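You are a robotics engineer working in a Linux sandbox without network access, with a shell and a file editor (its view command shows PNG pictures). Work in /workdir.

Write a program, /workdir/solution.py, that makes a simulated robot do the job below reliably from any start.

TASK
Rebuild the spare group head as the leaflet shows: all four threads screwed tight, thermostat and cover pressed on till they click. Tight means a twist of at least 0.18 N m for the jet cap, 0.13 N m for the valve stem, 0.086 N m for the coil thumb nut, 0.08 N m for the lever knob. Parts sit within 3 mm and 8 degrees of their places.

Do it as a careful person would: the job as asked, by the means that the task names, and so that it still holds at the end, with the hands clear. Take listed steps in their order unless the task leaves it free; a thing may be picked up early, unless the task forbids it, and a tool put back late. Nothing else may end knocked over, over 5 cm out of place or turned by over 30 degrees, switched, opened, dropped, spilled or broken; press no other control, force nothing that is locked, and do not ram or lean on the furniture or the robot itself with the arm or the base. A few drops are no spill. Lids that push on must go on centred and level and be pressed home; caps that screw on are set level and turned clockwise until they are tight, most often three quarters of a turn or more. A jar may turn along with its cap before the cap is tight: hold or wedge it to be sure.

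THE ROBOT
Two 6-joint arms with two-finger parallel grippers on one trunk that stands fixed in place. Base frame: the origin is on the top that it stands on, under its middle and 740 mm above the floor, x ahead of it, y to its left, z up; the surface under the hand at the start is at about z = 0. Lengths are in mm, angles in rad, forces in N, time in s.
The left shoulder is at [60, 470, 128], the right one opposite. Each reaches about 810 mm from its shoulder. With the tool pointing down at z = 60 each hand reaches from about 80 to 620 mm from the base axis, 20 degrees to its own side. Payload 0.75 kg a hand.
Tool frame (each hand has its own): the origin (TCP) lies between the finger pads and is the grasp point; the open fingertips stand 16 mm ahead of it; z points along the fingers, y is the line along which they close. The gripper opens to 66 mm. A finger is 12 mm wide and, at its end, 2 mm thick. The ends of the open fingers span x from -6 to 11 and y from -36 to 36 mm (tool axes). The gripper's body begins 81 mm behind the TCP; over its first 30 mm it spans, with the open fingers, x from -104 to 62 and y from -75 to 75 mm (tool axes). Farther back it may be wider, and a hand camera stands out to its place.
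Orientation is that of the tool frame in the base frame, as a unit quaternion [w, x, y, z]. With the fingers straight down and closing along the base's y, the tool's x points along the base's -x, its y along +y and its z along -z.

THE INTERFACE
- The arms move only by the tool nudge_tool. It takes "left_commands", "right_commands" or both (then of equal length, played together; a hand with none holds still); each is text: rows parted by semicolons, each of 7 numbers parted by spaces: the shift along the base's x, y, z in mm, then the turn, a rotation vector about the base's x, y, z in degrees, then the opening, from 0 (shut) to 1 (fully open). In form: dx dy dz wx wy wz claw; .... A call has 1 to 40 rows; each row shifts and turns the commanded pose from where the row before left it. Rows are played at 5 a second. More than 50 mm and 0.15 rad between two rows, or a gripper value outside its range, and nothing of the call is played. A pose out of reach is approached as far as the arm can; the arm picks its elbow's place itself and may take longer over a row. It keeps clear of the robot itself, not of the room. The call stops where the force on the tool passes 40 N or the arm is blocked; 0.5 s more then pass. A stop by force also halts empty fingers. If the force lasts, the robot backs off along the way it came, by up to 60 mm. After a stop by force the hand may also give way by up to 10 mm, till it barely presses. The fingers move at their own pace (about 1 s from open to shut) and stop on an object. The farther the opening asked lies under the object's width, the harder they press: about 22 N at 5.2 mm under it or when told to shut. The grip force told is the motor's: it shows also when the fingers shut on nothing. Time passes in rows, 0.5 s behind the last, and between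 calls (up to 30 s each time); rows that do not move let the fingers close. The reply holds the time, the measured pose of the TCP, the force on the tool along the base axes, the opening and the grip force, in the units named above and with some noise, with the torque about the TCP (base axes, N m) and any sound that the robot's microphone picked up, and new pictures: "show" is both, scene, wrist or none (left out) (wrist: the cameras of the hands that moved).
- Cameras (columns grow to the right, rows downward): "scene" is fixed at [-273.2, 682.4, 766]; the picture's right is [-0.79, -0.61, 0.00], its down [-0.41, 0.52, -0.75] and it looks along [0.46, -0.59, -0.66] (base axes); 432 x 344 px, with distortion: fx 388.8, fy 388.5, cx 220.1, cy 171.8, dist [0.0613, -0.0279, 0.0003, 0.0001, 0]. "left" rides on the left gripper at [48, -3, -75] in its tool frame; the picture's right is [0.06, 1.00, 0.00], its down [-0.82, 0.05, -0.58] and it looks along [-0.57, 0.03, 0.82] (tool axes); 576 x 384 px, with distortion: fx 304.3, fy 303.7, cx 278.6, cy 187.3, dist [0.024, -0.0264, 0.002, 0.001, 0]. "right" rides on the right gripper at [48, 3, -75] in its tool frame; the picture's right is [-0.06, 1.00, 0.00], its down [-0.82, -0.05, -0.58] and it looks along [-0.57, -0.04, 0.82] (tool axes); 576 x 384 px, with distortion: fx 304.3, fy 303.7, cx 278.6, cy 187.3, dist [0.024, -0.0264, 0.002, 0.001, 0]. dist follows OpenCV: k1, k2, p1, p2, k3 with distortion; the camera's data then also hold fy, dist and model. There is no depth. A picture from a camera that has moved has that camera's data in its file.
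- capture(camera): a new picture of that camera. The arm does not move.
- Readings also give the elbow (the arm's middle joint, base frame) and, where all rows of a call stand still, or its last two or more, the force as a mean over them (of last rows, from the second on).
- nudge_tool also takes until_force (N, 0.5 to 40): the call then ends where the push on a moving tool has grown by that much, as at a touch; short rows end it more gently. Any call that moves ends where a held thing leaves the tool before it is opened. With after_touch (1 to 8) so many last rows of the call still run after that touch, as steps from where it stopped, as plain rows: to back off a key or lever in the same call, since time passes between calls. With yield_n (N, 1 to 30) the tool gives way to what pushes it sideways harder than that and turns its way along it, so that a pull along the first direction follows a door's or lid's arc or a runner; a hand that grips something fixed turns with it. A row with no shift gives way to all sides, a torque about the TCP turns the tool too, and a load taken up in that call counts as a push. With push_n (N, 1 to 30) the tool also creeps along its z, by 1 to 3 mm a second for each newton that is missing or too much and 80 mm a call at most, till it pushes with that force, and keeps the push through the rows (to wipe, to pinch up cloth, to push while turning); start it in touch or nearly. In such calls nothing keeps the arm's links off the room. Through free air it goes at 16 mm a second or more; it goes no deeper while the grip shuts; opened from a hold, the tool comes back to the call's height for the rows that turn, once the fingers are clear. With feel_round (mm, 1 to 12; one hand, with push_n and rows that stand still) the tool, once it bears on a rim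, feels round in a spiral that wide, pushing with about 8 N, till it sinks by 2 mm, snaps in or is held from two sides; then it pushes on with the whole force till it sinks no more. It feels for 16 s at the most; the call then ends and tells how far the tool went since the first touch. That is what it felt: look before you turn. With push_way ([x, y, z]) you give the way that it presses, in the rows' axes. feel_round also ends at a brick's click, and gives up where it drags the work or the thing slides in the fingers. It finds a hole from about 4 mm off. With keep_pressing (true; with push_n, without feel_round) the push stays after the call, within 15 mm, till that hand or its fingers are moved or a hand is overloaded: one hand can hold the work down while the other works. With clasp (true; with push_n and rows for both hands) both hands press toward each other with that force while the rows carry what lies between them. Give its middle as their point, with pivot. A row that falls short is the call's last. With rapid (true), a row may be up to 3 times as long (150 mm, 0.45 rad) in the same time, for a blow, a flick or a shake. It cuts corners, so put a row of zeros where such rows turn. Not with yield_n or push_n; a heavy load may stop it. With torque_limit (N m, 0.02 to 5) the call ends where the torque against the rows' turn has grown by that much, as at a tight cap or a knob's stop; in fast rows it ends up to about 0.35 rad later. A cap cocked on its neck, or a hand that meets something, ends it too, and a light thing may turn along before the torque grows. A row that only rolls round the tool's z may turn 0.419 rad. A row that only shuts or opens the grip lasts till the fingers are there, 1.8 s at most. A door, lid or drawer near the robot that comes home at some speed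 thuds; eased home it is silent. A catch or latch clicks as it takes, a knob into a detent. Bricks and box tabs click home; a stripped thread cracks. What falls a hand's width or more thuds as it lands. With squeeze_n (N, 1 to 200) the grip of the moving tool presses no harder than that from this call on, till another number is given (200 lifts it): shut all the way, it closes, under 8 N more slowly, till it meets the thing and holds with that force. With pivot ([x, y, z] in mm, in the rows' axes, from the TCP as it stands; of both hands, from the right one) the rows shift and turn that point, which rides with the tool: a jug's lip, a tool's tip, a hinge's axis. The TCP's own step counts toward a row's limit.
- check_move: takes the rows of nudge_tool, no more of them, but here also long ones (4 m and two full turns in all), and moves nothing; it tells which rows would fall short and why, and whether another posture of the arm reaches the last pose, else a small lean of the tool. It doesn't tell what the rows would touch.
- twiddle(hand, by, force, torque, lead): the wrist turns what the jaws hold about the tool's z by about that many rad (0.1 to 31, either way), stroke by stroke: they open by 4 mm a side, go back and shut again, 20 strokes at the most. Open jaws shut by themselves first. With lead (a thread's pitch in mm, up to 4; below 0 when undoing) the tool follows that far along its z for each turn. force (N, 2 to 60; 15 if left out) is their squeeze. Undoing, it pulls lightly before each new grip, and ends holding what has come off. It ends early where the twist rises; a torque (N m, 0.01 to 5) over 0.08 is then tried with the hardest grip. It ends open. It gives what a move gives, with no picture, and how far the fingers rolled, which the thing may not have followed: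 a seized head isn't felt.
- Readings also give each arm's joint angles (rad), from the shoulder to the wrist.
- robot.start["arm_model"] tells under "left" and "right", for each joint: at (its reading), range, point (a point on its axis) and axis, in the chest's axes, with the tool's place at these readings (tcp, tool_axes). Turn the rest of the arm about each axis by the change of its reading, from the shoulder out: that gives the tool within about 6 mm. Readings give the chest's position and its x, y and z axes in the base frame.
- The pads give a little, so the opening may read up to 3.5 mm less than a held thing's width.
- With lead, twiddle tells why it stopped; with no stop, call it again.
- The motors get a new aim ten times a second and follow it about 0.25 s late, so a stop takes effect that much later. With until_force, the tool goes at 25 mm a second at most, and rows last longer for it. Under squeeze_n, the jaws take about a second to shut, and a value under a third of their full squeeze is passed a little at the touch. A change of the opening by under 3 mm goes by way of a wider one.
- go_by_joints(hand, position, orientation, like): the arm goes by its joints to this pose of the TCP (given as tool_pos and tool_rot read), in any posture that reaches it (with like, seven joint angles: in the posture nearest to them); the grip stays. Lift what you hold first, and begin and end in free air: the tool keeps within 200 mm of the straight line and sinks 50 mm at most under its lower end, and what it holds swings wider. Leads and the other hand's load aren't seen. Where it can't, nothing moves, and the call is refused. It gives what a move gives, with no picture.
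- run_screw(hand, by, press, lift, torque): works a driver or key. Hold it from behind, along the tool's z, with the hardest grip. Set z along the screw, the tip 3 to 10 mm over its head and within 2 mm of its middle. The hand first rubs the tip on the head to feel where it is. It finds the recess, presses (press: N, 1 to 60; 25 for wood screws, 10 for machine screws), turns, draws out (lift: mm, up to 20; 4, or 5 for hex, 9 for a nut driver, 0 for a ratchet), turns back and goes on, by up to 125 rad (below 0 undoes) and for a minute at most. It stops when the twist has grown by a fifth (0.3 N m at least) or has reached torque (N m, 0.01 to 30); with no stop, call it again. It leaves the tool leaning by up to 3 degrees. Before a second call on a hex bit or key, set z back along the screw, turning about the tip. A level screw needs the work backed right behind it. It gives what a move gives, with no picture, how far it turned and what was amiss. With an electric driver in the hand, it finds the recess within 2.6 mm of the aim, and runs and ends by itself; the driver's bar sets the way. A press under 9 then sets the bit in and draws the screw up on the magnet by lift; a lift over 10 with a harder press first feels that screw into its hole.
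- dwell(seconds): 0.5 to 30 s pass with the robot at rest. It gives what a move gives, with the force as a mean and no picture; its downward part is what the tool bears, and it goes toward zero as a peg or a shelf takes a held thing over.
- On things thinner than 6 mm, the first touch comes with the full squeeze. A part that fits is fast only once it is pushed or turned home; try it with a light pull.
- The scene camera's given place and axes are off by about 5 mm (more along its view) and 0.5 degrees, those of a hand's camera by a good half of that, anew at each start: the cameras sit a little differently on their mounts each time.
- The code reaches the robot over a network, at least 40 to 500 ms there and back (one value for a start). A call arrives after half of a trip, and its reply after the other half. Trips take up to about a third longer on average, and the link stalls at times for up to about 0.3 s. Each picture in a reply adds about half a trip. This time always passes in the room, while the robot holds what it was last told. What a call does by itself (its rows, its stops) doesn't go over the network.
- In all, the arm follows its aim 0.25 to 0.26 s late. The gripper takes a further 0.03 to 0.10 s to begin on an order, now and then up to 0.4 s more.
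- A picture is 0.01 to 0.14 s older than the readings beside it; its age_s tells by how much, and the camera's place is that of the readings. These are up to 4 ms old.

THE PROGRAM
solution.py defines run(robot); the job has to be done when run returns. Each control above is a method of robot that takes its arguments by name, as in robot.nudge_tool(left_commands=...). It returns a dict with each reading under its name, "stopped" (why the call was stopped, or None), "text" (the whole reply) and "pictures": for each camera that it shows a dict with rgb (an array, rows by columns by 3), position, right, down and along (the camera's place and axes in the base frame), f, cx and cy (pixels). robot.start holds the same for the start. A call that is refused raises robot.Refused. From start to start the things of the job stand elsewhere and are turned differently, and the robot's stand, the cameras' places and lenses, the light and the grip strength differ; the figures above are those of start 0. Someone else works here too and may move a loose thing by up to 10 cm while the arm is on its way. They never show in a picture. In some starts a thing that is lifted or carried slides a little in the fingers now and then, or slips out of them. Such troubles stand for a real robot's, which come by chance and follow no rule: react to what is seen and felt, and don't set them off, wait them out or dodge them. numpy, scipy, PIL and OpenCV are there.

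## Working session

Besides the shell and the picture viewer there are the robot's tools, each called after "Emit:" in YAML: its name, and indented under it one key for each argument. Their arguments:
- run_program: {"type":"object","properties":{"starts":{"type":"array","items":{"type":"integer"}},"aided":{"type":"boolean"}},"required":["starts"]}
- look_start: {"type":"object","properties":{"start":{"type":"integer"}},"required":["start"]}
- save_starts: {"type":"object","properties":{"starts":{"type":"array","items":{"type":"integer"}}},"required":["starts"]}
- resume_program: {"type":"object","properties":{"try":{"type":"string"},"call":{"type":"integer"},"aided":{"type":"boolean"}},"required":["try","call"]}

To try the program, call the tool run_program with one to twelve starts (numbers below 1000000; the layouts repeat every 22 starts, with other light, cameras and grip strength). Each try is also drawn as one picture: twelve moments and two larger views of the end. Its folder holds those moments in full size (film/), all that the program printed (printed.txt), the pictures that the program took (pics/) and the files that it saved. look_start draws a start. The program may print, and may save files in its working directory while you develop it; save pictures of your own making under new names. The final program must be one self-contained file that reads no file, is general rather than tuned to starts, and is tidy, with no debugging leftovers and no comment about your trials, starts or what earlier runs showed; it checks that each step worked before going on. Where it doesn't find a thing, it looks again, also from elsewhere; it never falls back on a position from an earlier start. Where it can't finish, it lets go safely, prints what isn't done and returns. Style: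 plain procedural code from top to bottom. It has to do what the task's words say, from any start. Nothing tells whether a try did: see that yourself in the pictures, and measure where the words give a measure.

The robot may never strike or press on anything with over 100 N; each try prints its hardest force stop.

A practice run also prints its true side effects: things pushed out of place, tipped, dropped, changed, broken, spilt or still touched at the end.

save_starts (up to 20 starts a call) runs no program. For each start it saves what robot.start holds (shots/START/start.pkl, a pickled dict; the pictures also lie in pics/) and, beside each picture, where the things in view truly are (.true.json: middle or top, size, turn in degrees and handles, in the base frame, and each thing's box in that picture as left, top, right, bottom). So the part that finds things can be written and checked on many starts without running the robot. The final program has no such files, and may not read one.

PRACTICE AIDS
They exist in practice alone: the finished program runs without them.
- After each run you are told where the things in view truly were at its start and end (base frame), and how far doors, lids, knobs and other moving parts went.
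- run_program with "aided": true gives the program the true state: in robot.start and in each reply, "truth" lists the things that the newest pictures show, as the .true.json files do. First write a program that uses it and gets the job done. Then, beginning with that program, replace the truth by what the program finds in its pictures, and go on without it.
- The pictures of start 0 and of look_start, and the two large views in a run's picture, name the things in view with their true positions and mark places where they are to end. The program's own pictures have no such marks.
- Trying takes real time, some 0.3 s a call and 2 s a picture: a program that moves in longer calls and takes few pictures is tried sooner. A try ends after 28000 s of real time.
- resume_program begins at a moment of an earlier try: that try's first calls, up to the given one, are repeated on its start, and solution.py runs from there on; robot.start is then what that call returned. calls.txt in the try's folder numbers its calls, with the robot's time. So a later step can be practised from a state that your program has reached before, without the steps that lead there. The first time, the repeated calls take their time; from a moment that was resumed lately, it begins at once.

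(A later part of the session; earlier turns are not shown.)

View /workdir/v/a.png

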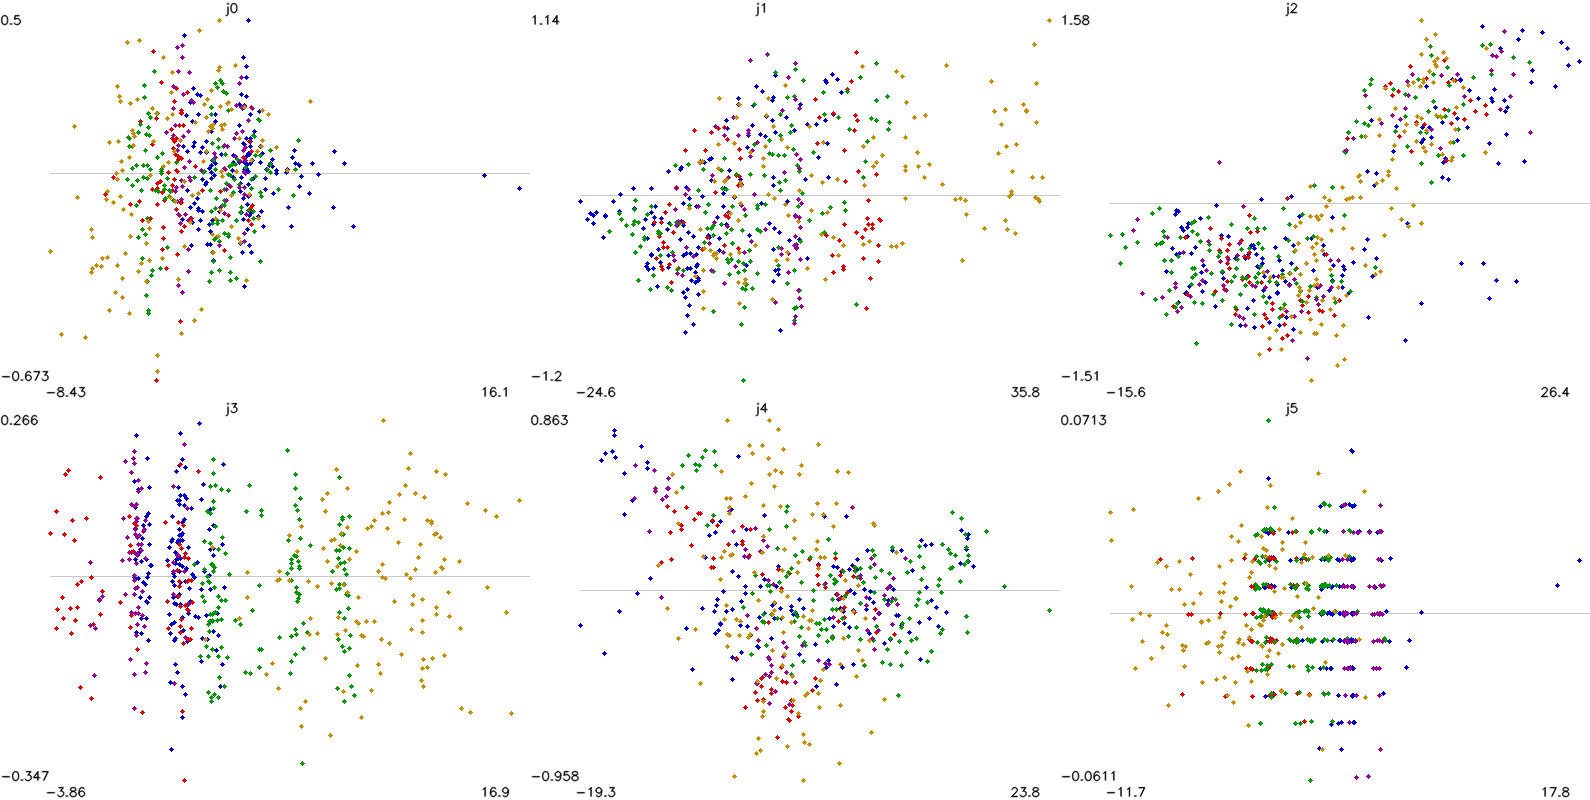

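```bash
cd /workdir && ls -la && cat lib0.py && cat vis0.py
```

```text
total 61776
drwxr-xr-x  7 agent agent     4096 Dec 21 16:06 .
drwxr-xr-x 22 root  root      4096 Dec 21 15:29 ..
-rw-r--r--  1 agent agent     1917 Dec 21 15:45 ba0.py
-rw-r--r--  1 agent agent      659 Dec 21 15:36 geo.py
-rw-r--r--  1 agent agent 39351634 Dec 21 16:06 head_fit.pkl
-rw-r--r--  1 agent agent     1825 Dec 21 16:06 kfit.py
-rw-r--r--  1 agent agent     1482 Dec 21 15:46 kin0.py
-rw-r--r--  1 agent agent     2996 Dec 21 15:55 lib0.py
-rw-r--r--  1 agent agent 23811917 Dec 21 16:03 mat_fit.pkl
-rw-r--r--  1 agent agent     2494 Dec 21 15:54 meas.py
-rw-r--r--  1 agent agent     1829 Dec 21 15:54 mhead.py
-rw-r--r--  1 agent agent     2172 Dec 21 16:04 mhead2.py
-rw-r--r--  1 agent agent     4091 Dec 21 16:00 mmat.py
-rw-r--r--  1 agent agent      488 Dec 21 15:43 mont.py
drwxr-xr-x  2 agent agent     4096 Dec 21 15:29 pics
-rw-r--r--  1 agent agent      901 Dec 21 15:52 plot.py
drwxr-xr-x  9 agent agent     4096 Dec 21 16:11 runs
drwxr-xr-x 22 agent agent     4096 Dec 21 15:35 shots
-rw-r--r--  1 agent agent     3787 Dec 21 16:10 solution.py
drwxr-xr-x  3 agent agent     4096 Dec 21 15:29 start0
drwxr-xr-x  2 agent agent     4096 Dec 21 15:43 v
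-rw-r--r--  1 agent agent     5518 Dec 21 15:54 vis0.py
import numpy as np, cv2, pickle, time, os
from scipy.spatial.transform import Rotation as Rot
DOWN=np.array([[-1.,0,0],[0,1,0],[0,0,-1]])
def Rq(q): return Rot.from_quat([q[1],q[2],q[3],q[0]]).as_matrix()
def Rv(v): return Rot.from_rotvec(np.radians(v)).as_matrix()
def logR(R): return np.degrees(Rot.from_matrix(R).as_rotvec())
S={}
def init(robot):
    S['r']=robot; S['last']=robot.start; S['log']=[]
    for h in('left','right'):
        S[h]=dict(p=np.array(robot.start[h+'_tool_pos'],float),R=Rq(robot.start[h+'_tool_rot']),g=robot.start[h+'_grip_width']/66)
        S[h]['g']=min(1,S[h]['g'])
def pose(h): return np.array(S['last'][h+'_tool_pos'],float),Rq(S['last'][h+'_tool_rot'])
def go(h,p=None,R=None,g=None,step=35,hold=0,show=None,**kw):
    a=S[h]
    p=a['p'] if p is None else np.array(p,float); R=a['R'] if R is None else R; g=a['g'] if g is None else g
    d=p-a['p']; w=logR(R@a['R'].T)
    n=int(max(1,np.ceil(np.linalg.norm(d)/step),np.ceil(np.linalg.norm(w)/7)))
    rows=[' '.join('%.3f'%x for x in [*(d/n),*(w/n),g])]*n+['0 0 0 0 0 0 %.3f'%g]*hold
    if show: kw['show']=show
    r=S['r'].nudge_tool(**{h+'_commands':';'.join(rows)},**kw)
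    a.update(p=p,R=R,g=g); S['last']=r
    pm,Rm=pose(h)
    print(file=open('log.txt','a'),*(h,'t',r['clock'],'cmd',p.round(1),'err',(pm-p).round(1),logR(Rm@R.T).round(1),'F',r[h+'_ft_force'],r['stopped']))
    return r
SH={'left':np.array([60,470,128.]),'right':np.array([60,-470,128.])}
LINK=np.array([[0,0,0],[0,0,0],[59.5,0,300],[0,0,200],[0,0,100],[0,0,199.85]])
def chain(h,q):
    s=-1 if h=='left' else 1
    p=SH[h].copy(); R=np.eye(3); P=[]; A=[]
    for i in range(6):
        p=p+R@LINK[i]; a=np.array([0,0,s]) if i in(0,3,5) else np.array([0,1,0])
        P.append(p); A.append(R@a); R=R@Rot.from_rotvec(a*q[i]).as_matrix()
    return p,R,np.array(P),np.array(A)
def jac(h,q):
    p,R,P,A=chain(h,q); return np.vstack([np.cross(A,p-P).T,A.T])
def ik(h,p,R,q):
    q=np.array(q,float)
    for _ in range(30):
        pp,RR,P,A=chain(h,q); e=np.r_[p-pp,Rot.from_matrix(R@RR.T).as_rotvec()]
        d=np.linalg.solve(jac(h,q),e); q+=d*min(1,.3/max(1e-9,abs(d).max()))
        if abs(d).max()<1e-7: break
    return q
def qread(r,h):
    q=np.delete(np.array(r[h+'_joint angles'],float),2)
    for _ in range(2):
        p,R,_,_=chain(h,q); J=jac(h,q); W=np.r_[[1/.12]*3,[1/.0008]*3]
        e=np.r_[np.array(r[h+'_tool_pos'])-p,Rot.from_matrix(Rq(r[h+'_tool_rot'])@R.T).as_rotvec()]
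        q0=np.delete(np.array(r[h+'_joint angles'],float),2)
        q=q+np.linalg.lstsq(np.vstack([J*W[:,None],np.eye(6)/.0007]),np.r_[e*W,(q0-q)/.0007],rcond=None)[0]
    return q
def cam_at(h,target,dist,az,el,hold=2,g=None):
    R=Rv([0,0,az])@Rv([0,-(55-el),0])@DOWN
    d=np.array([np.cos(np.radians(el))*np.cos(np.radians(az)),np.cos(np.radians(el))*np.sin(np.radians(az)),-np.sin(np.radians(el))])
    c=np.array(target)-d*dist
    p=c-R@np.array([48,-3 if h=='left' else 3,-75.])
    return go(h,p,R,g=g,hold=hold,show='wrist')
import numpy as np, cv2
from scipy.spatial import ConvexHull
from scipy.spatial.transform import Rotation as Rot
def lathe(profile,x=0.,y=0.): return dict(kind='lathe',c=np.array([x,y,0.]),P=np.array(profile,float))
def hull(points):
    V=np.array(points,float); H=ConvexHull(V); E=[]
    for i,(tri,nb) in enumerate(zip(H.simplices,H.neighbors)):
        for k in range(3):
            if nb[k]>i and H.equations[i,:3]@H.equations[nb[k],:3]<.999: E.append([*np.delete(tri,k),i,nb[k]])
    return dict(kind='hull',V=V,planes=H.equations,E=np.array(E))
def box(x0,x1,y0,y1,z0,z1): return hull([(x,y,z) for x in(x0,x1) for y in (y0,y1) for z in (z0,z1)])
def surf(s,A):
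    """A: i,j,frac,theta"""
    i,j,t=A[:,0].astype(int),A[:,1].astype(int),A[:,2:3]
    if s['kind']=='hull': return s['V'][i]*(1-t)+s['V'][j]*t
    r,z=(s['P'][i]*(1-t)+s['P'][j]*t).T
    return s['c']+np.c_[r*np.cos(A[:,3]),r*np.sin(A[:,3]),z]
def outline(s,eye,step):
    A=[];T=[];W=[]
    if s['kind']=='hull':
        front=s['planes'][:,:3]@eye+s['planes'][:,3]>0
        for i,j,a,b in s['E']:
            if front[a] or front[b]:
                d=s['V'][j]-s['V'][i]; n=int(min(60,np.linalg.norm(d)/step))+1; t=(np.arange(n)+.5)/n
                A.append(np.c_[t*0+i,t*0+j,t,t*0]); T.append(np.tile(d/np.linalg.norm(d),(n,1))); W.append(t*0+(.4 if front[a] and front[b] else 1))
    else:
        P=s['P']; e=eye-s['c']; d=np.diff(P,axis=0); ln=np.linalg.norm(d,axis=1); N=np.c_[d[:,1],-d[:,0]]/ln[:,None]
        rho,phi=np.hypot(e[0],e[1]),np.arctan2(e[1],e[0]); k=N[:,1]*e[2]-(N*P[:-1]).sum(1)
        for i in range(1,len(P)-1):
            n=int(np.clip(6.28*P[i,0]/step,8,150)); th=np.arange(n)*2*np.pi/n
            a,b=[N[m,0]*rho*np.cos(th-phi)+k[m]>0 for m in(i-1,i)]
            convex=d[i-1,0]*d[i,1]-d[i-1,1]*d[i,0]>0
            w=np.where(a&b,.4*(N[i-1]@N[i]<.5),(a^b)*convex*1.); th=th[w>0]
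            A.append(np.c_[th*0+i,th*0+i,th*0,th]); T.append(np.c_[-np.sin(th),np.cos(th),th*0]); W.append(w[w>0])
        for i in range(len(d)):
            if abs(k[i])<abs(N[i,0])*rho and ln[i]>step*.7:
                n=int(ln[i]/step)+1; t=(np.arange(n)+.5)/n
                for th in phi+np.array([-1,1])*np.arccos(-k[i]/N[i,0]/rho):
                    A.append(np.c_[t*0+i,t*0+i+1,t,t*0+th]); T.append(np.tile(np.array([d[i,0]*np.cos(th),d[i,0]*np.sin(th),d[i,1]])/ln[i],(n,1))); W.append(t*0+1)
    return np.vstack(A),np.vstack(T),np.concatenate(W)
def hidden(s,eye,X,slack=.8):
    D=eye-X; L=np.linalg.norm(D,axis=1); D=D/L[:,None]
    if s['kind']=='hull':
        a=D@s['planes'][:,:3].T; b=X@s['planes'][:,:3].T+s['planes'][:,3]+.03
        t=-b/np.where(abs(a)<1e-9,1e-9,a)
        return np.where(a<0,t,slack).max(1).clip(slack)<np.minimum(np.where(a>=0,t,1e9).min(1),L)
    O=X-s['c']; out=np.zeros(len(X),bool)
    tt=(-(O[:,:2]*D[:,:2]).sum(1)/((D[:,:2]**2).sum(1)+1e-12)).clip(0,L)
    near=np.linalg.norm(O[:,:2]+tt[:,None]*D[:,:2],axis=1)<s['P'][:,0].max()+.1
    O,D=O[near],D[near]; L=L[near,None]
    r0,z0=s['P'][:-1].T; dr,dz=np.diff(s['P'],axis=0).T
    u=r0*dz+dr*(O[:,2:]-z0); v=dr*D[:,2:]
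    a=dz**2*(D[:,:2]**2).sum(1)[:,None]-v*v; b=dz**2*(O[:,:2]*D[:,:2]).sum(1)[:,None]-u*v; c=dz**2*(O[:,:2]**2).sum(1)[:,None]-u*u
    a=np.where(abs(a)<1e-12,1e-12,a); disc=np.where(dz==0,0,b*b-a*c); hit=np.zeros(len(O),bool)
    for sg in(-1,1):
        t=(-b+sg*np.sqrt(disc.clip(0)))/a
        r=np.hypot(O[:,:1]+t*D[:,:1],O[:,1:2]+t*D[:,1:2]); z=O[:,2:]+t*D[:,2:]
        f=((r-r0)*dr+(z-z0)*dz)/(dr*dr+dz*dz)
        hit|=((disc>=0)&(t>slack)&(t<L)&(f>=0)&(f<=1)&(abs(r-r0-f*dr)<.05)).any(1)
    out[near]=hit; return out
def pixel(pic,C):
    x,y=C[:,0]/C[:,2],C[:,1]/C[:,2]; k1,k2,p1,p2,_=pic['dist']; r=np.minimum(x*x+y*y,2); k=1+k1*r+k2*r*r
    return np.c_[pic['f']*(x*k+2*p1*x*y+p2*(r+2*x*x))+pic['cx'],pic['fy']*(y*k+p1*(r+2*y*y)+2*p2*x*y)+pic['cy']]
def frame(R=np.eye(3),p=(0,0,0)):
    T=np.eye(4); T[:3,:3]=R; T[:3,3]=p; return T
def twist(x): return frame(Rot.from_rotvec(x[3:]).as_matrix(),x[:3])
def apply(T,X): return X@T[:3,:3].T+T[:3,3]
inv=np.linalg.inv
def campose(pic): return frame(np.array([pic['right'],pic['down'],pic['along']]).T,pic['position'])
def gradients(rgb):
    I=rgb.astype(np.float32)@np.array([[.33,.5,.3],[.4,-.5,.3],[.27,0,-.6]],np.float32)
    I=cv2.GaussianBlur(I,(0,0),.6)
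    return cv2.Scharr(I,-1,1,0)/32,cv2.Scharr(I,-1,0,1)/32
def sample(G,U): return cv2.remap(G,U[...,0].astype(np.float32),U[...,1].astype(np.float32),cv2.INTER_CUBIC,borderMode=cv2.BORDER_REPLICATE)
def edges(G,U,Nn,R):
    """edge offsets along normals: (offset,strength) arrays"""
    d=np.arange(-R-.5,R+.6,.5); Q=U[:,None]+d[None,:,None]*Nn[:,None]; Tn=np.c_[-Nn[:,1],Nn[:,0]][:,None]
    gx,gy=[sum(sample(g,Q+k*Tn) for k in(-1,0,1))/3 for g in G]
    a=np.linalg.norm(gx*Nn[:,None,:1]+gy*Nn[:,None,1:],axis=2); b=np.linalg.norm(gy*Nn[:,None,:1]-gx*Nn[:,None,1:],axis=2)
    l,m,r=a[:,:-2],a[:,1:-1],a[:,2:]; pk=(m>l)&(m>=r)
    off=d[1:-1]+.25*(r-l)/np.maximum(2*m-l-r,1e-6)*pk; g=(m-1.5*b[:,1:-1]).clip(0)
    return off,pk*g*g/(g*g+9)
def match(off,st,pred,sig):
    w=st*np.exp(-.5*((off-pred[:,None])/sig)**2); s=w.sum(1)
    return (w*off).sum(1)/(s+1e-9),s/(s+.25)
def draw(pic,U,w=None,s=3):
    im=cv2.resize(pic['rgb'][:,:,::-1],None,fx=s,fy=s,interpolation=cv2.INTER_CUBIC)
    for k,u in enumerate(U):
        c=(0,255,0) if w is None or w[k]>.5 else (255,0,255)
        cv2.circle(im,(int((u[0]+.5)*s*16-8),int((u[1]+.5)*s*16-8)),14,c,-1,cv2.LINE_AA,4)
    return im
```

```bash
cd /workdir && cat meas.py mhead2.py mmat.py kfit.py; ls runs shots; ls start0/pics
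```

```text
# offline bundle: free cameras + dimensions
from vis0 import *
from mont import mont
import pickle
from scipy.optimize import least_squares
def fmask(pic,width):
    g=pic['rgb'].astype(float).mean(2); m=np.zeros(g.shape,np.uint8)
    k=(66-width)/66*104
    cv2.fillPoly(m,[np.array([(-200,205),(0+k*2.2,145),(185+k,105),(194+k,160),(105+k*1.6,384),(-200,384)],np.int32),np.array([(776,230),(576-k*2.2,160),(366-k,112),(362-k,160),(440-k*1.5,384),(776,384)],np.int32)],1)
    return m
def collect(pic,T,shapes,mask,step):
    eye=inv(T)[:3,3]; out=[]
    for k,s in enumerate(shapes):
        if s.get('skip'): continue
        A,Tn,W=outline(s,eye,step); X=surf(s,A); C=apply(T,X); ok=C[:,2]>30; U=pixel(pic,C)
        ok&=(U[:,0]>4)&(U[:,0]<571)&(U[:,1]>4)&(U[:,1]<379)
        ok[ok]&=mask[U[ok,1].astype(int),U[ok,0].astype(int)]==0
        for o in shapes: ok[ok]&=~hidden(o,eye,X[ok])
        if ok.any():
            t=pixel(pic,apply(T,X[ok]+.05*Tn[ok]))-U[ok]; t/=np.linalg.norm(t,axis=1)[:,None]
            out.append((k,A[ok],U[ok],np.c_[-t[:,1],t[:,0]],W[ok]))
    return out
def bundle(pics,Ts,model,par,free,sigs,step=1.5,psig=1.0):
    par=dict(par); Gs=[gradients(p['rgb']) for p in pics]; n=len(pics); p0=dict(par)
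    for sig,dims in sigs:
        fr=free if dims else []
        base=model(par); pert=[model({**par,f:par[f]+.01}) for f in fr]
        H=np.eye(6*n+len(fr))*1e-4; b=np.zeros(len(H)); dbg=[]
        for j,f in enumerate(fr): H[6*n+j,6*n+j]+=1/psig**2; b[6*n+j]+=(p0[f]-par[f])/psig**2
        for i,pic in enumerate(pics):
            c=collect(pic,Ts[i],base,pic['mask'],step)
            X=np.vstack([surf(base[k],A) for k,A,*_ in c]); U,N,W=[np.concatenate([x[m] for x in c]) for m in(2,3,4)]
            off,st=edges(Gs[i],U,N,np.ceil(3*sig)); d,w=match(off,st,np.zeros(len(U)),sig)
            J=[((pixel(pic,apply(twist(e*1e-4)@Ts[i],X))-U)*N).sum(1)/1e-4 for e in np.eye(6)]
            J+=[((pixel(pic,apply(Ts[i],np.vstack([surf(m[k],A) for k,A,*_ in c])))-U)*N).sum(1)/.01 for m in pert]
            J=np.array(J).T; idx=np.r_[6*i:6*i+6,6*n:len(H)]
            H[np.ix_(idx,idx)]+=J.T@(J*(w*W)[:,None]); b[idx]+=J.T@(w*W*d); dbg.append((U,w,d))
        x=np.linalg.solve(H,b)
        for i in range(n): Ts[i]=twist(x[6*i:6*i+6])@Ts[i]
        for j,f in enumerate(fr): par[f]+=x[6*n+j]
    return par,dbg
def tube(x,y,ro,ri,z0,z1,deep,c=.6): return lathe([(0,z0),(ro,z0),(ro,z1-c*.5),(ro-c*.5,z1),(ri+c,z1),(ri,z1-c),(ri,z1-deep),(0,z1-deep)],x,y)
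from mhead import *
from mmat import coarse
par.update({'px':-78,'R':55,'zd':62,'zc':49.6,'Rc':58.6,'zb':30,'hz':84,'hro':7.9,'hri':5.7,'jx':29,'jz':73.6,'jro':8.75,'jri':4.4,'vx':-26,'vz':73.6,'vro':8.75,'vri':6.5,'qro':6.4,'qri':4,'tro':11,'tri':8.7,'tz':67,'sx':101,'cz':88.5,'lr':4.5,'pw':72,'px1':116})
m0=model
def model(p):
    S=m0(p); S[0]=box(p['px'],p['px1'],-p['pw'],p['pw'],7.5,7.7); return S
if __name__=='__main__':
    L4=pickle.load(open('runs/004_start0/L.pkl','rb')); L6=[r for t,r in pickle.load(open('runs/006_start0/L.pkl','rb'))]; L5=[r for t,q,r in pickle.load(open('runs/005_start2/L.pkl','rb')) if t=='m' and r['pictures']]
    def Hf(x,y,a): T=frame(Rot.from_rotvec([0,0,np.radians(a)]).as_matrix(),[x,y,0]); return T@frame(p=[-19,0,0])
    sets=[(r,Hf(143,5,-90),[-.7,1.5,1.6]) for r in L4[11:19]+L6[15:16]]+[(r,Hf(152,-5,-97),[-.7,1.5,1.6]) for r in L6[21:23]]+[(r,Hf(175,12,-85),[0,0,0]) for r in L5]+[(r,Hf(143,5,-90),[0,0,0]) for r in L4[23:]]+[(r,Hf(152,-5,-97),[0,0,0]) for r in L6[28:32]]
    pics=[list(s[0]['pictures'].values())[0] for s in sets]; Ts=[]
    for p,(r,H,w) in zip(pics,sets):
        p['mask']=fmask(p,66)
        if 'right' in r['pictures']: p['mask']=p['mask'][:,::-1]|p['mask']
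        C=campose(p); C[:3,:3]=Rot.from_rotvec(np.radians(w)).as_matrix()@C[:3,:3]; Ts.append(coarse(p,inv(C)@H,model(par),30))
    par,dbg=bundle(pics,Ts,model,par,[],[(6,0)]*3+[(4,0)]*3+[(2,0)]*3,2.5)
    good=[i for i,d in enumerate(dbg) if d[1].mean()>.68]; print([round(d[1].mean(),2) for d in dbg])
    sub=[i for i in good if i<11 or i>=36 or i%6==0]
    par,_=bundle([pics[i] for i in sub],[Ts[i] for i in sub],model,par,[k for k in par if k not in('pz','px1','px')],[(1.5,1)]*4+[(1,1)]*6,1.5)
    print({k:round(float(v),2) for k,v in par.items()})
    par,dbg=bundle(pics,Ts,model,par,[],[(1.5,0)]*3+[(1,0)]*4,2)
    for p,T,(U,w,d),s in zip(pics,Ts,dbg,sets):
        C=s[1]@inv(T); print((C[:3,3]-p['position']).round(1),np.degrees(Rot.from_matrix(C[:3,:3]@campose(p)[:3,:3].T).as_rotvec()).round(2),len(U),w.mean().round(2),np.sqrt((w*d*d).sum()/w.sum()).round(2))
    pickle.dump((sets,Ts,par,dbg),open('head_fit.pkl','wb'))
from meas import *
par=dict(x0=-26,x1=292,y0=163,y1=371,
 se_r=12.4,se_i=9.4,se_p=8.2,se_pz=18,se_pr=10,
 j_r=6,j_z=21,j_c=7.2,j_cz=18,j_ci=4.5,
 s_r=8,s_b=.8,s_z=24,
 sp_r=4.8,sp_i=3.6,sp_z=22,
 pl_r=5.7,pl_z=33,pl_t=2.7,pl_tz=41,pl_c=9.2,pl_ci=6.8,pl_cz=14,
 c_r=13.4,c_b=1.2,c_z=38,
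 st_R=12.8,st_Z=20,st_r=7.5,st_z=54,st_t=4,st_tz=68,
 t_r=8,t_z=26.5,t_b=1,t_k=2.5,
 p_r=6.3,p_z0=28,p_z=42,p_s=3,p_c=6.6,p_ci=4,p_cz=20,
 h_r=7,h_z0=28,h_z=42,h_s=4.7,h_c=8.3,h_ci=5.7,h_cz=20,
 n_r=9.8,n_i=4,n_z=19,w_r=10,w_i=4.8,w_p=3.2,w_pr=7,
 co_w=15,co_z=40,co_i=8.5,
 k_r0=10.5,k_z1=18,k_r1=9.5,k_r2=13,k_z2=38,k_r3=10,k_z3=44,k_z=46,k_za=16)
def cup(x,y,ro,ri,z): return lathe([(0,8),(ro,8),(ro,z),(ri,z),(ri,8.1),(0,8.1)],x,y)
def hexa(x,y,r,z0,z1):
    return hull([(x+r*np.sin(a),y+r*np.cos(a),z) for a in np.arange(6)*np.pi/3 for z in(z0,z1)])
def model(p):
    g=type('o',(),p); S=[box(g.x0,g.x1,g.y0,g.y1,7.5,7.7)]
    for y in(187,239):
        S+=[lathe([(g.se_i+1,15),(g.se_r-.8,15),(g.se_r,16),(g.se_r,18),(g.se_r-.8,19),(g.se_i+.8,19),(g.se_i,18),(g.se_i,16),(g.se_i+1,15)],12,y),lathe([(0,8),(g.se_pr,8),(g.se_pr,14.9),(g.se_p,14.9),(g.se_p,g.se_pz),(0,g.se_pz)],12,y)]
    S+=[hexa(12,291,g.j_r,g.j_z,28.5),cup(12,291,g.j_c,g.j_ci,g.j_cz)]
    S+=[lathe([(0,8),(g.s_r,8),(g.s_r,g.s_z-g.s_b),(g.s_r-g.s_b,g.s_z),(0,g.s_z)],12,343)]
    S+=[cup(68,239,g.sp_r,g.sp_i,g.sp_z)]
    S+=[lathe([(0,8),(g.pl_r,8),(g.pl_r,g.pl_z),(g.pl_t,g.pl_z),(g.pl_t,g.pl_tz),(0,g.pl_tz)],68,291),cup(68,291,g.pl_c,g.pl_ci,g.pl_cz)]
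    S+=[lathe([(0,8),(g.c_r,8),(g.c_r,g.c_z-g.c_b),(g.c_r-g.c_b,g.c_z),(0,g.c_z)],68,343)]
    S+=[lathe([(0,8),(g.st_R,8),(g.st_R,g.st_Z),(g.st_r,g.st_Z),(g.st_r,g.st_z),(g.st_t,g.st_z),(g.st_t,g.st_tz-.7),(g.st_t-.7,g.st_tz),(0,g.st_tz)],68,187)]
    S+=[lathe([(0,8),(g.t_r,8),(g.t_r,g.t_z-g.t_b),(g.t_r-g.t_b,g.t_z),(g.t_k,g.t_z),(g.t_k,28),(0,28)],124,187)]
    S+=[lathe([(0,8),(g.p_s,8),(g.p_s,g.p_z0),(g.p_r,g.p_z0),(g.p_r,g.p_z),(0,g.p_z)],124,239),cup(124,239,g.p_c,g.p_ci,g.p_cz)]
    for y in(291,343): S+=[lathe([(0,8),(g.h_s,8),(g.h_s,g.h_z0),(g.h_r,g.h_z0),(g.h_r,g.h_z),(0,g.h_z)],124,y),cup(124,y,g.h_c,g.h_ci,g.h_cz)]
    S+=[cup(190,210,g.n_r,g.n_i,g.n_z)]
    S+=[lathe([(g.w_i,15),(g.w_r,15),(g.w_r,19),(g.w_i,19),(g.w_i,15)],190,270),lathe([(0,8),(g.w_pr,8),(g.w_pr,14.9),(g.w_p,14.9),(g.w_p,18),(0,18)],190,270)]
    S+=[box(190-g.co_w,190+g.co_w,333-g.co_w,333+g.co_w,8,g.co_z),lathe([(g.co_i+1,g.co_z+.05),(g.co_i,g.co_z+.05),(g.co_i,g.co_z-.3)],190,333)]
    S+=[lathe([(0,8),(g.k_r0,8),(g.k_r0,g.k_za),(g.k_r1,g.k_z1),(g.k_r2,g.k_z2),(g.k_r3,g.k_z3),(0.1,g.k_z),(0,g.k_z)],260,210)]
    return S
def coarse(pic,T,shapes,R=20):
    c=collect(pic,T,shapes,pic['mask'],2.5); U,N,W=[np.concatenate([x[m] for x in c]) for m in(2,3,4)]
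    off,st=edges(gradients(pic['rgb']),U,N,1.5*R); g=np.mgrid[-R:R+1,-R:R+1].reshape(2,-1).T
    st=cv2.GaussianBlur(st.astype(np.float32),(0,0),sigmaX=4,sigmaY=.01); k=((g@N.T+1.5*R)*2).round().astype(int)
    du,dv=g[np.argmax((st[np.arange(len(U)),k]*W).sum(1))]
    return twist(np.r_[0,0,0,-dv/304,du/304,0])@T
if __name__=='__main__':
    L=pickle.load(open('runs/004_start0/L.pkl','rb'))[:11]+[r for t,r in pickle.load(open('runs/006_start0/L.pkl','rb'))[:15]]
    pics=[r['pictures']['left'] for r in L]; Ts=[]
    for p in pics:
        p['mask']=fmask(p,66); C=campose(p); C[:3,:3]=Rot.from_rotvec(np.radians([-.5,1,1.])).as_matrix()@C[:3,:3]; Ts.append(coarse(p,inv(C),model(par)))
    par,dbg=bundle(pics,Ts,model,par,['x0','x1','y0','y1'],[(4,0)]*2+[(3,1)]*4,2.5,5)
    par,dbg=bundle(pics,Ts,model,par,list(par),[(2,1)]*3+[(1.4,1)]*5+[(1,1)]*5,2)
    print({k:round(float(v),2) for k,v in par.items()})
    for p,T,(U,w,d) in zip(pics,Ts,dbg):
        C=inv(T); print((C[:3,3]-p['position']).round(1),np.degrees(Rot.from_matrix(C[:3,:3]@campose(p)[:3,:3].T).as_rotvec()).round(2),len(U),w.mean().round(2),np.sqrt((w*d*d).sum()/w.sum()).round(2))
    pickle.dump((L,Ts,par,dbg),open('mat_fit.pkl','wb'))
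    mont([draw(pics[i],*dbg[i][:2])[::-1,::-1][200:1152,400:1400] for i in (3,14)],2,'v/a.png',.9)
from lib0 import *
from vis0 import *
from scipy.optimize import least_squares
np.set_printoptions(suppress=True,linewidth=170)
L,Ts,par,dbg=pickle.load(open('mat_fit.pkl','rb'))
sets,Th,_,dh=pickle.load(open('head_fit.pkl','rb'))
D=[(qread(r,'left'),T,0,np.array([130,260,20])) for r,T in zip(L[:25],Ts) if r is not L[10]]+[(qread(s[0],'left'),T@inv(s[1]),1,np.array([143,22,60])) for s,T in zip(sets[:9],Th)]
MOUNT=frame(Rot.from_matrix(np.array([[.0598,.9982,0],np.cross([-.5739,.0344,.8182],[.0598,.9982,0]),[-.5739,.0344,.8182]]).T).as_matrix(),[47.5,-3.1,-75.5])
def tau(q):
    p,R,P,A=chain('left',q); ms=[(.8,(P[1]+P[2])/2,1),(.9,(P[2]+P[4])/2,2),(.9,P[4]+R@[-10,0,90],5)]
    return np.array([sum(m*np.cross(c-P[j],[0,0,-9.81])@A[j] for m,c,k in ms if k>=j) for j in range(6)])/1e3
def res(x,use):
    x=x*use; r=[]
    for q,T,k,c in D:
        p,R,_,_=chain('left',q+x[:6]+x[6:12]*tau(q)); C=twist(x[24:30])@frame(R,p)@twist(x[12:18])@MOUNT
        W=twist(np.r_[x[18+3*k:20+3*k],0,0,0,0])@frame(p=c)@twist([0,0,0,0,0,x[20+3*k]])@frame(p=-c)
        E=inv(C)@W@inv(T); tip=np.array([0,-15,120.])
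        r+=[*(C[:3,:3]@(apply(E,tip)-tip)),*(np.degrees(C[:3,:3]@Rot.from_matrix(E[:3,:3]).as_rotvec())*2)]
    return np.r_[r,x/np.r_[[.1]*6,[.05]*6,[5]*3,[.01]*3,.5,.5,.003,1,1,.01,[3]*3,[.02]*3]*.3]
for name,use in (('off',np.r_[[1]*6,[0]*6,[1]*12,[0]*6]),('sag',np.r_[[1]*24,[0]*6]),('base',np.ones(30))):
    s=least_squares(res,np.zeros(30),args=(use,),x_scale='jac'); r=s.fun[:-30].reshape(-1,6); x=s.x*use
    print(name,r.std(0).round(2)); print(' off',np.degrees(x[:6]).round(2),'sag',np.degrees(x[6:12]).round(2),'mount',x[12:15].round(2),np.degrees(x[15:18]).round(2),x[18:24].round(3),x[24:].round(3))
    if name=='sag':
        for d,rr in zip(D,r): print(d[0].round(2),tau(d[0]).round(1),rr.round(2))
runs:
002_start1
003_start0
004_start0
005_start2
006_start0
007_start3
007_start4

shots:
0
1
10
11
12
13
14
15
16
17
18
19
2
3
4
5
6
7
8
9
000_left.json
000_left.png
000_right.json
000_right.png
000_scene.json
000_scene.png
```

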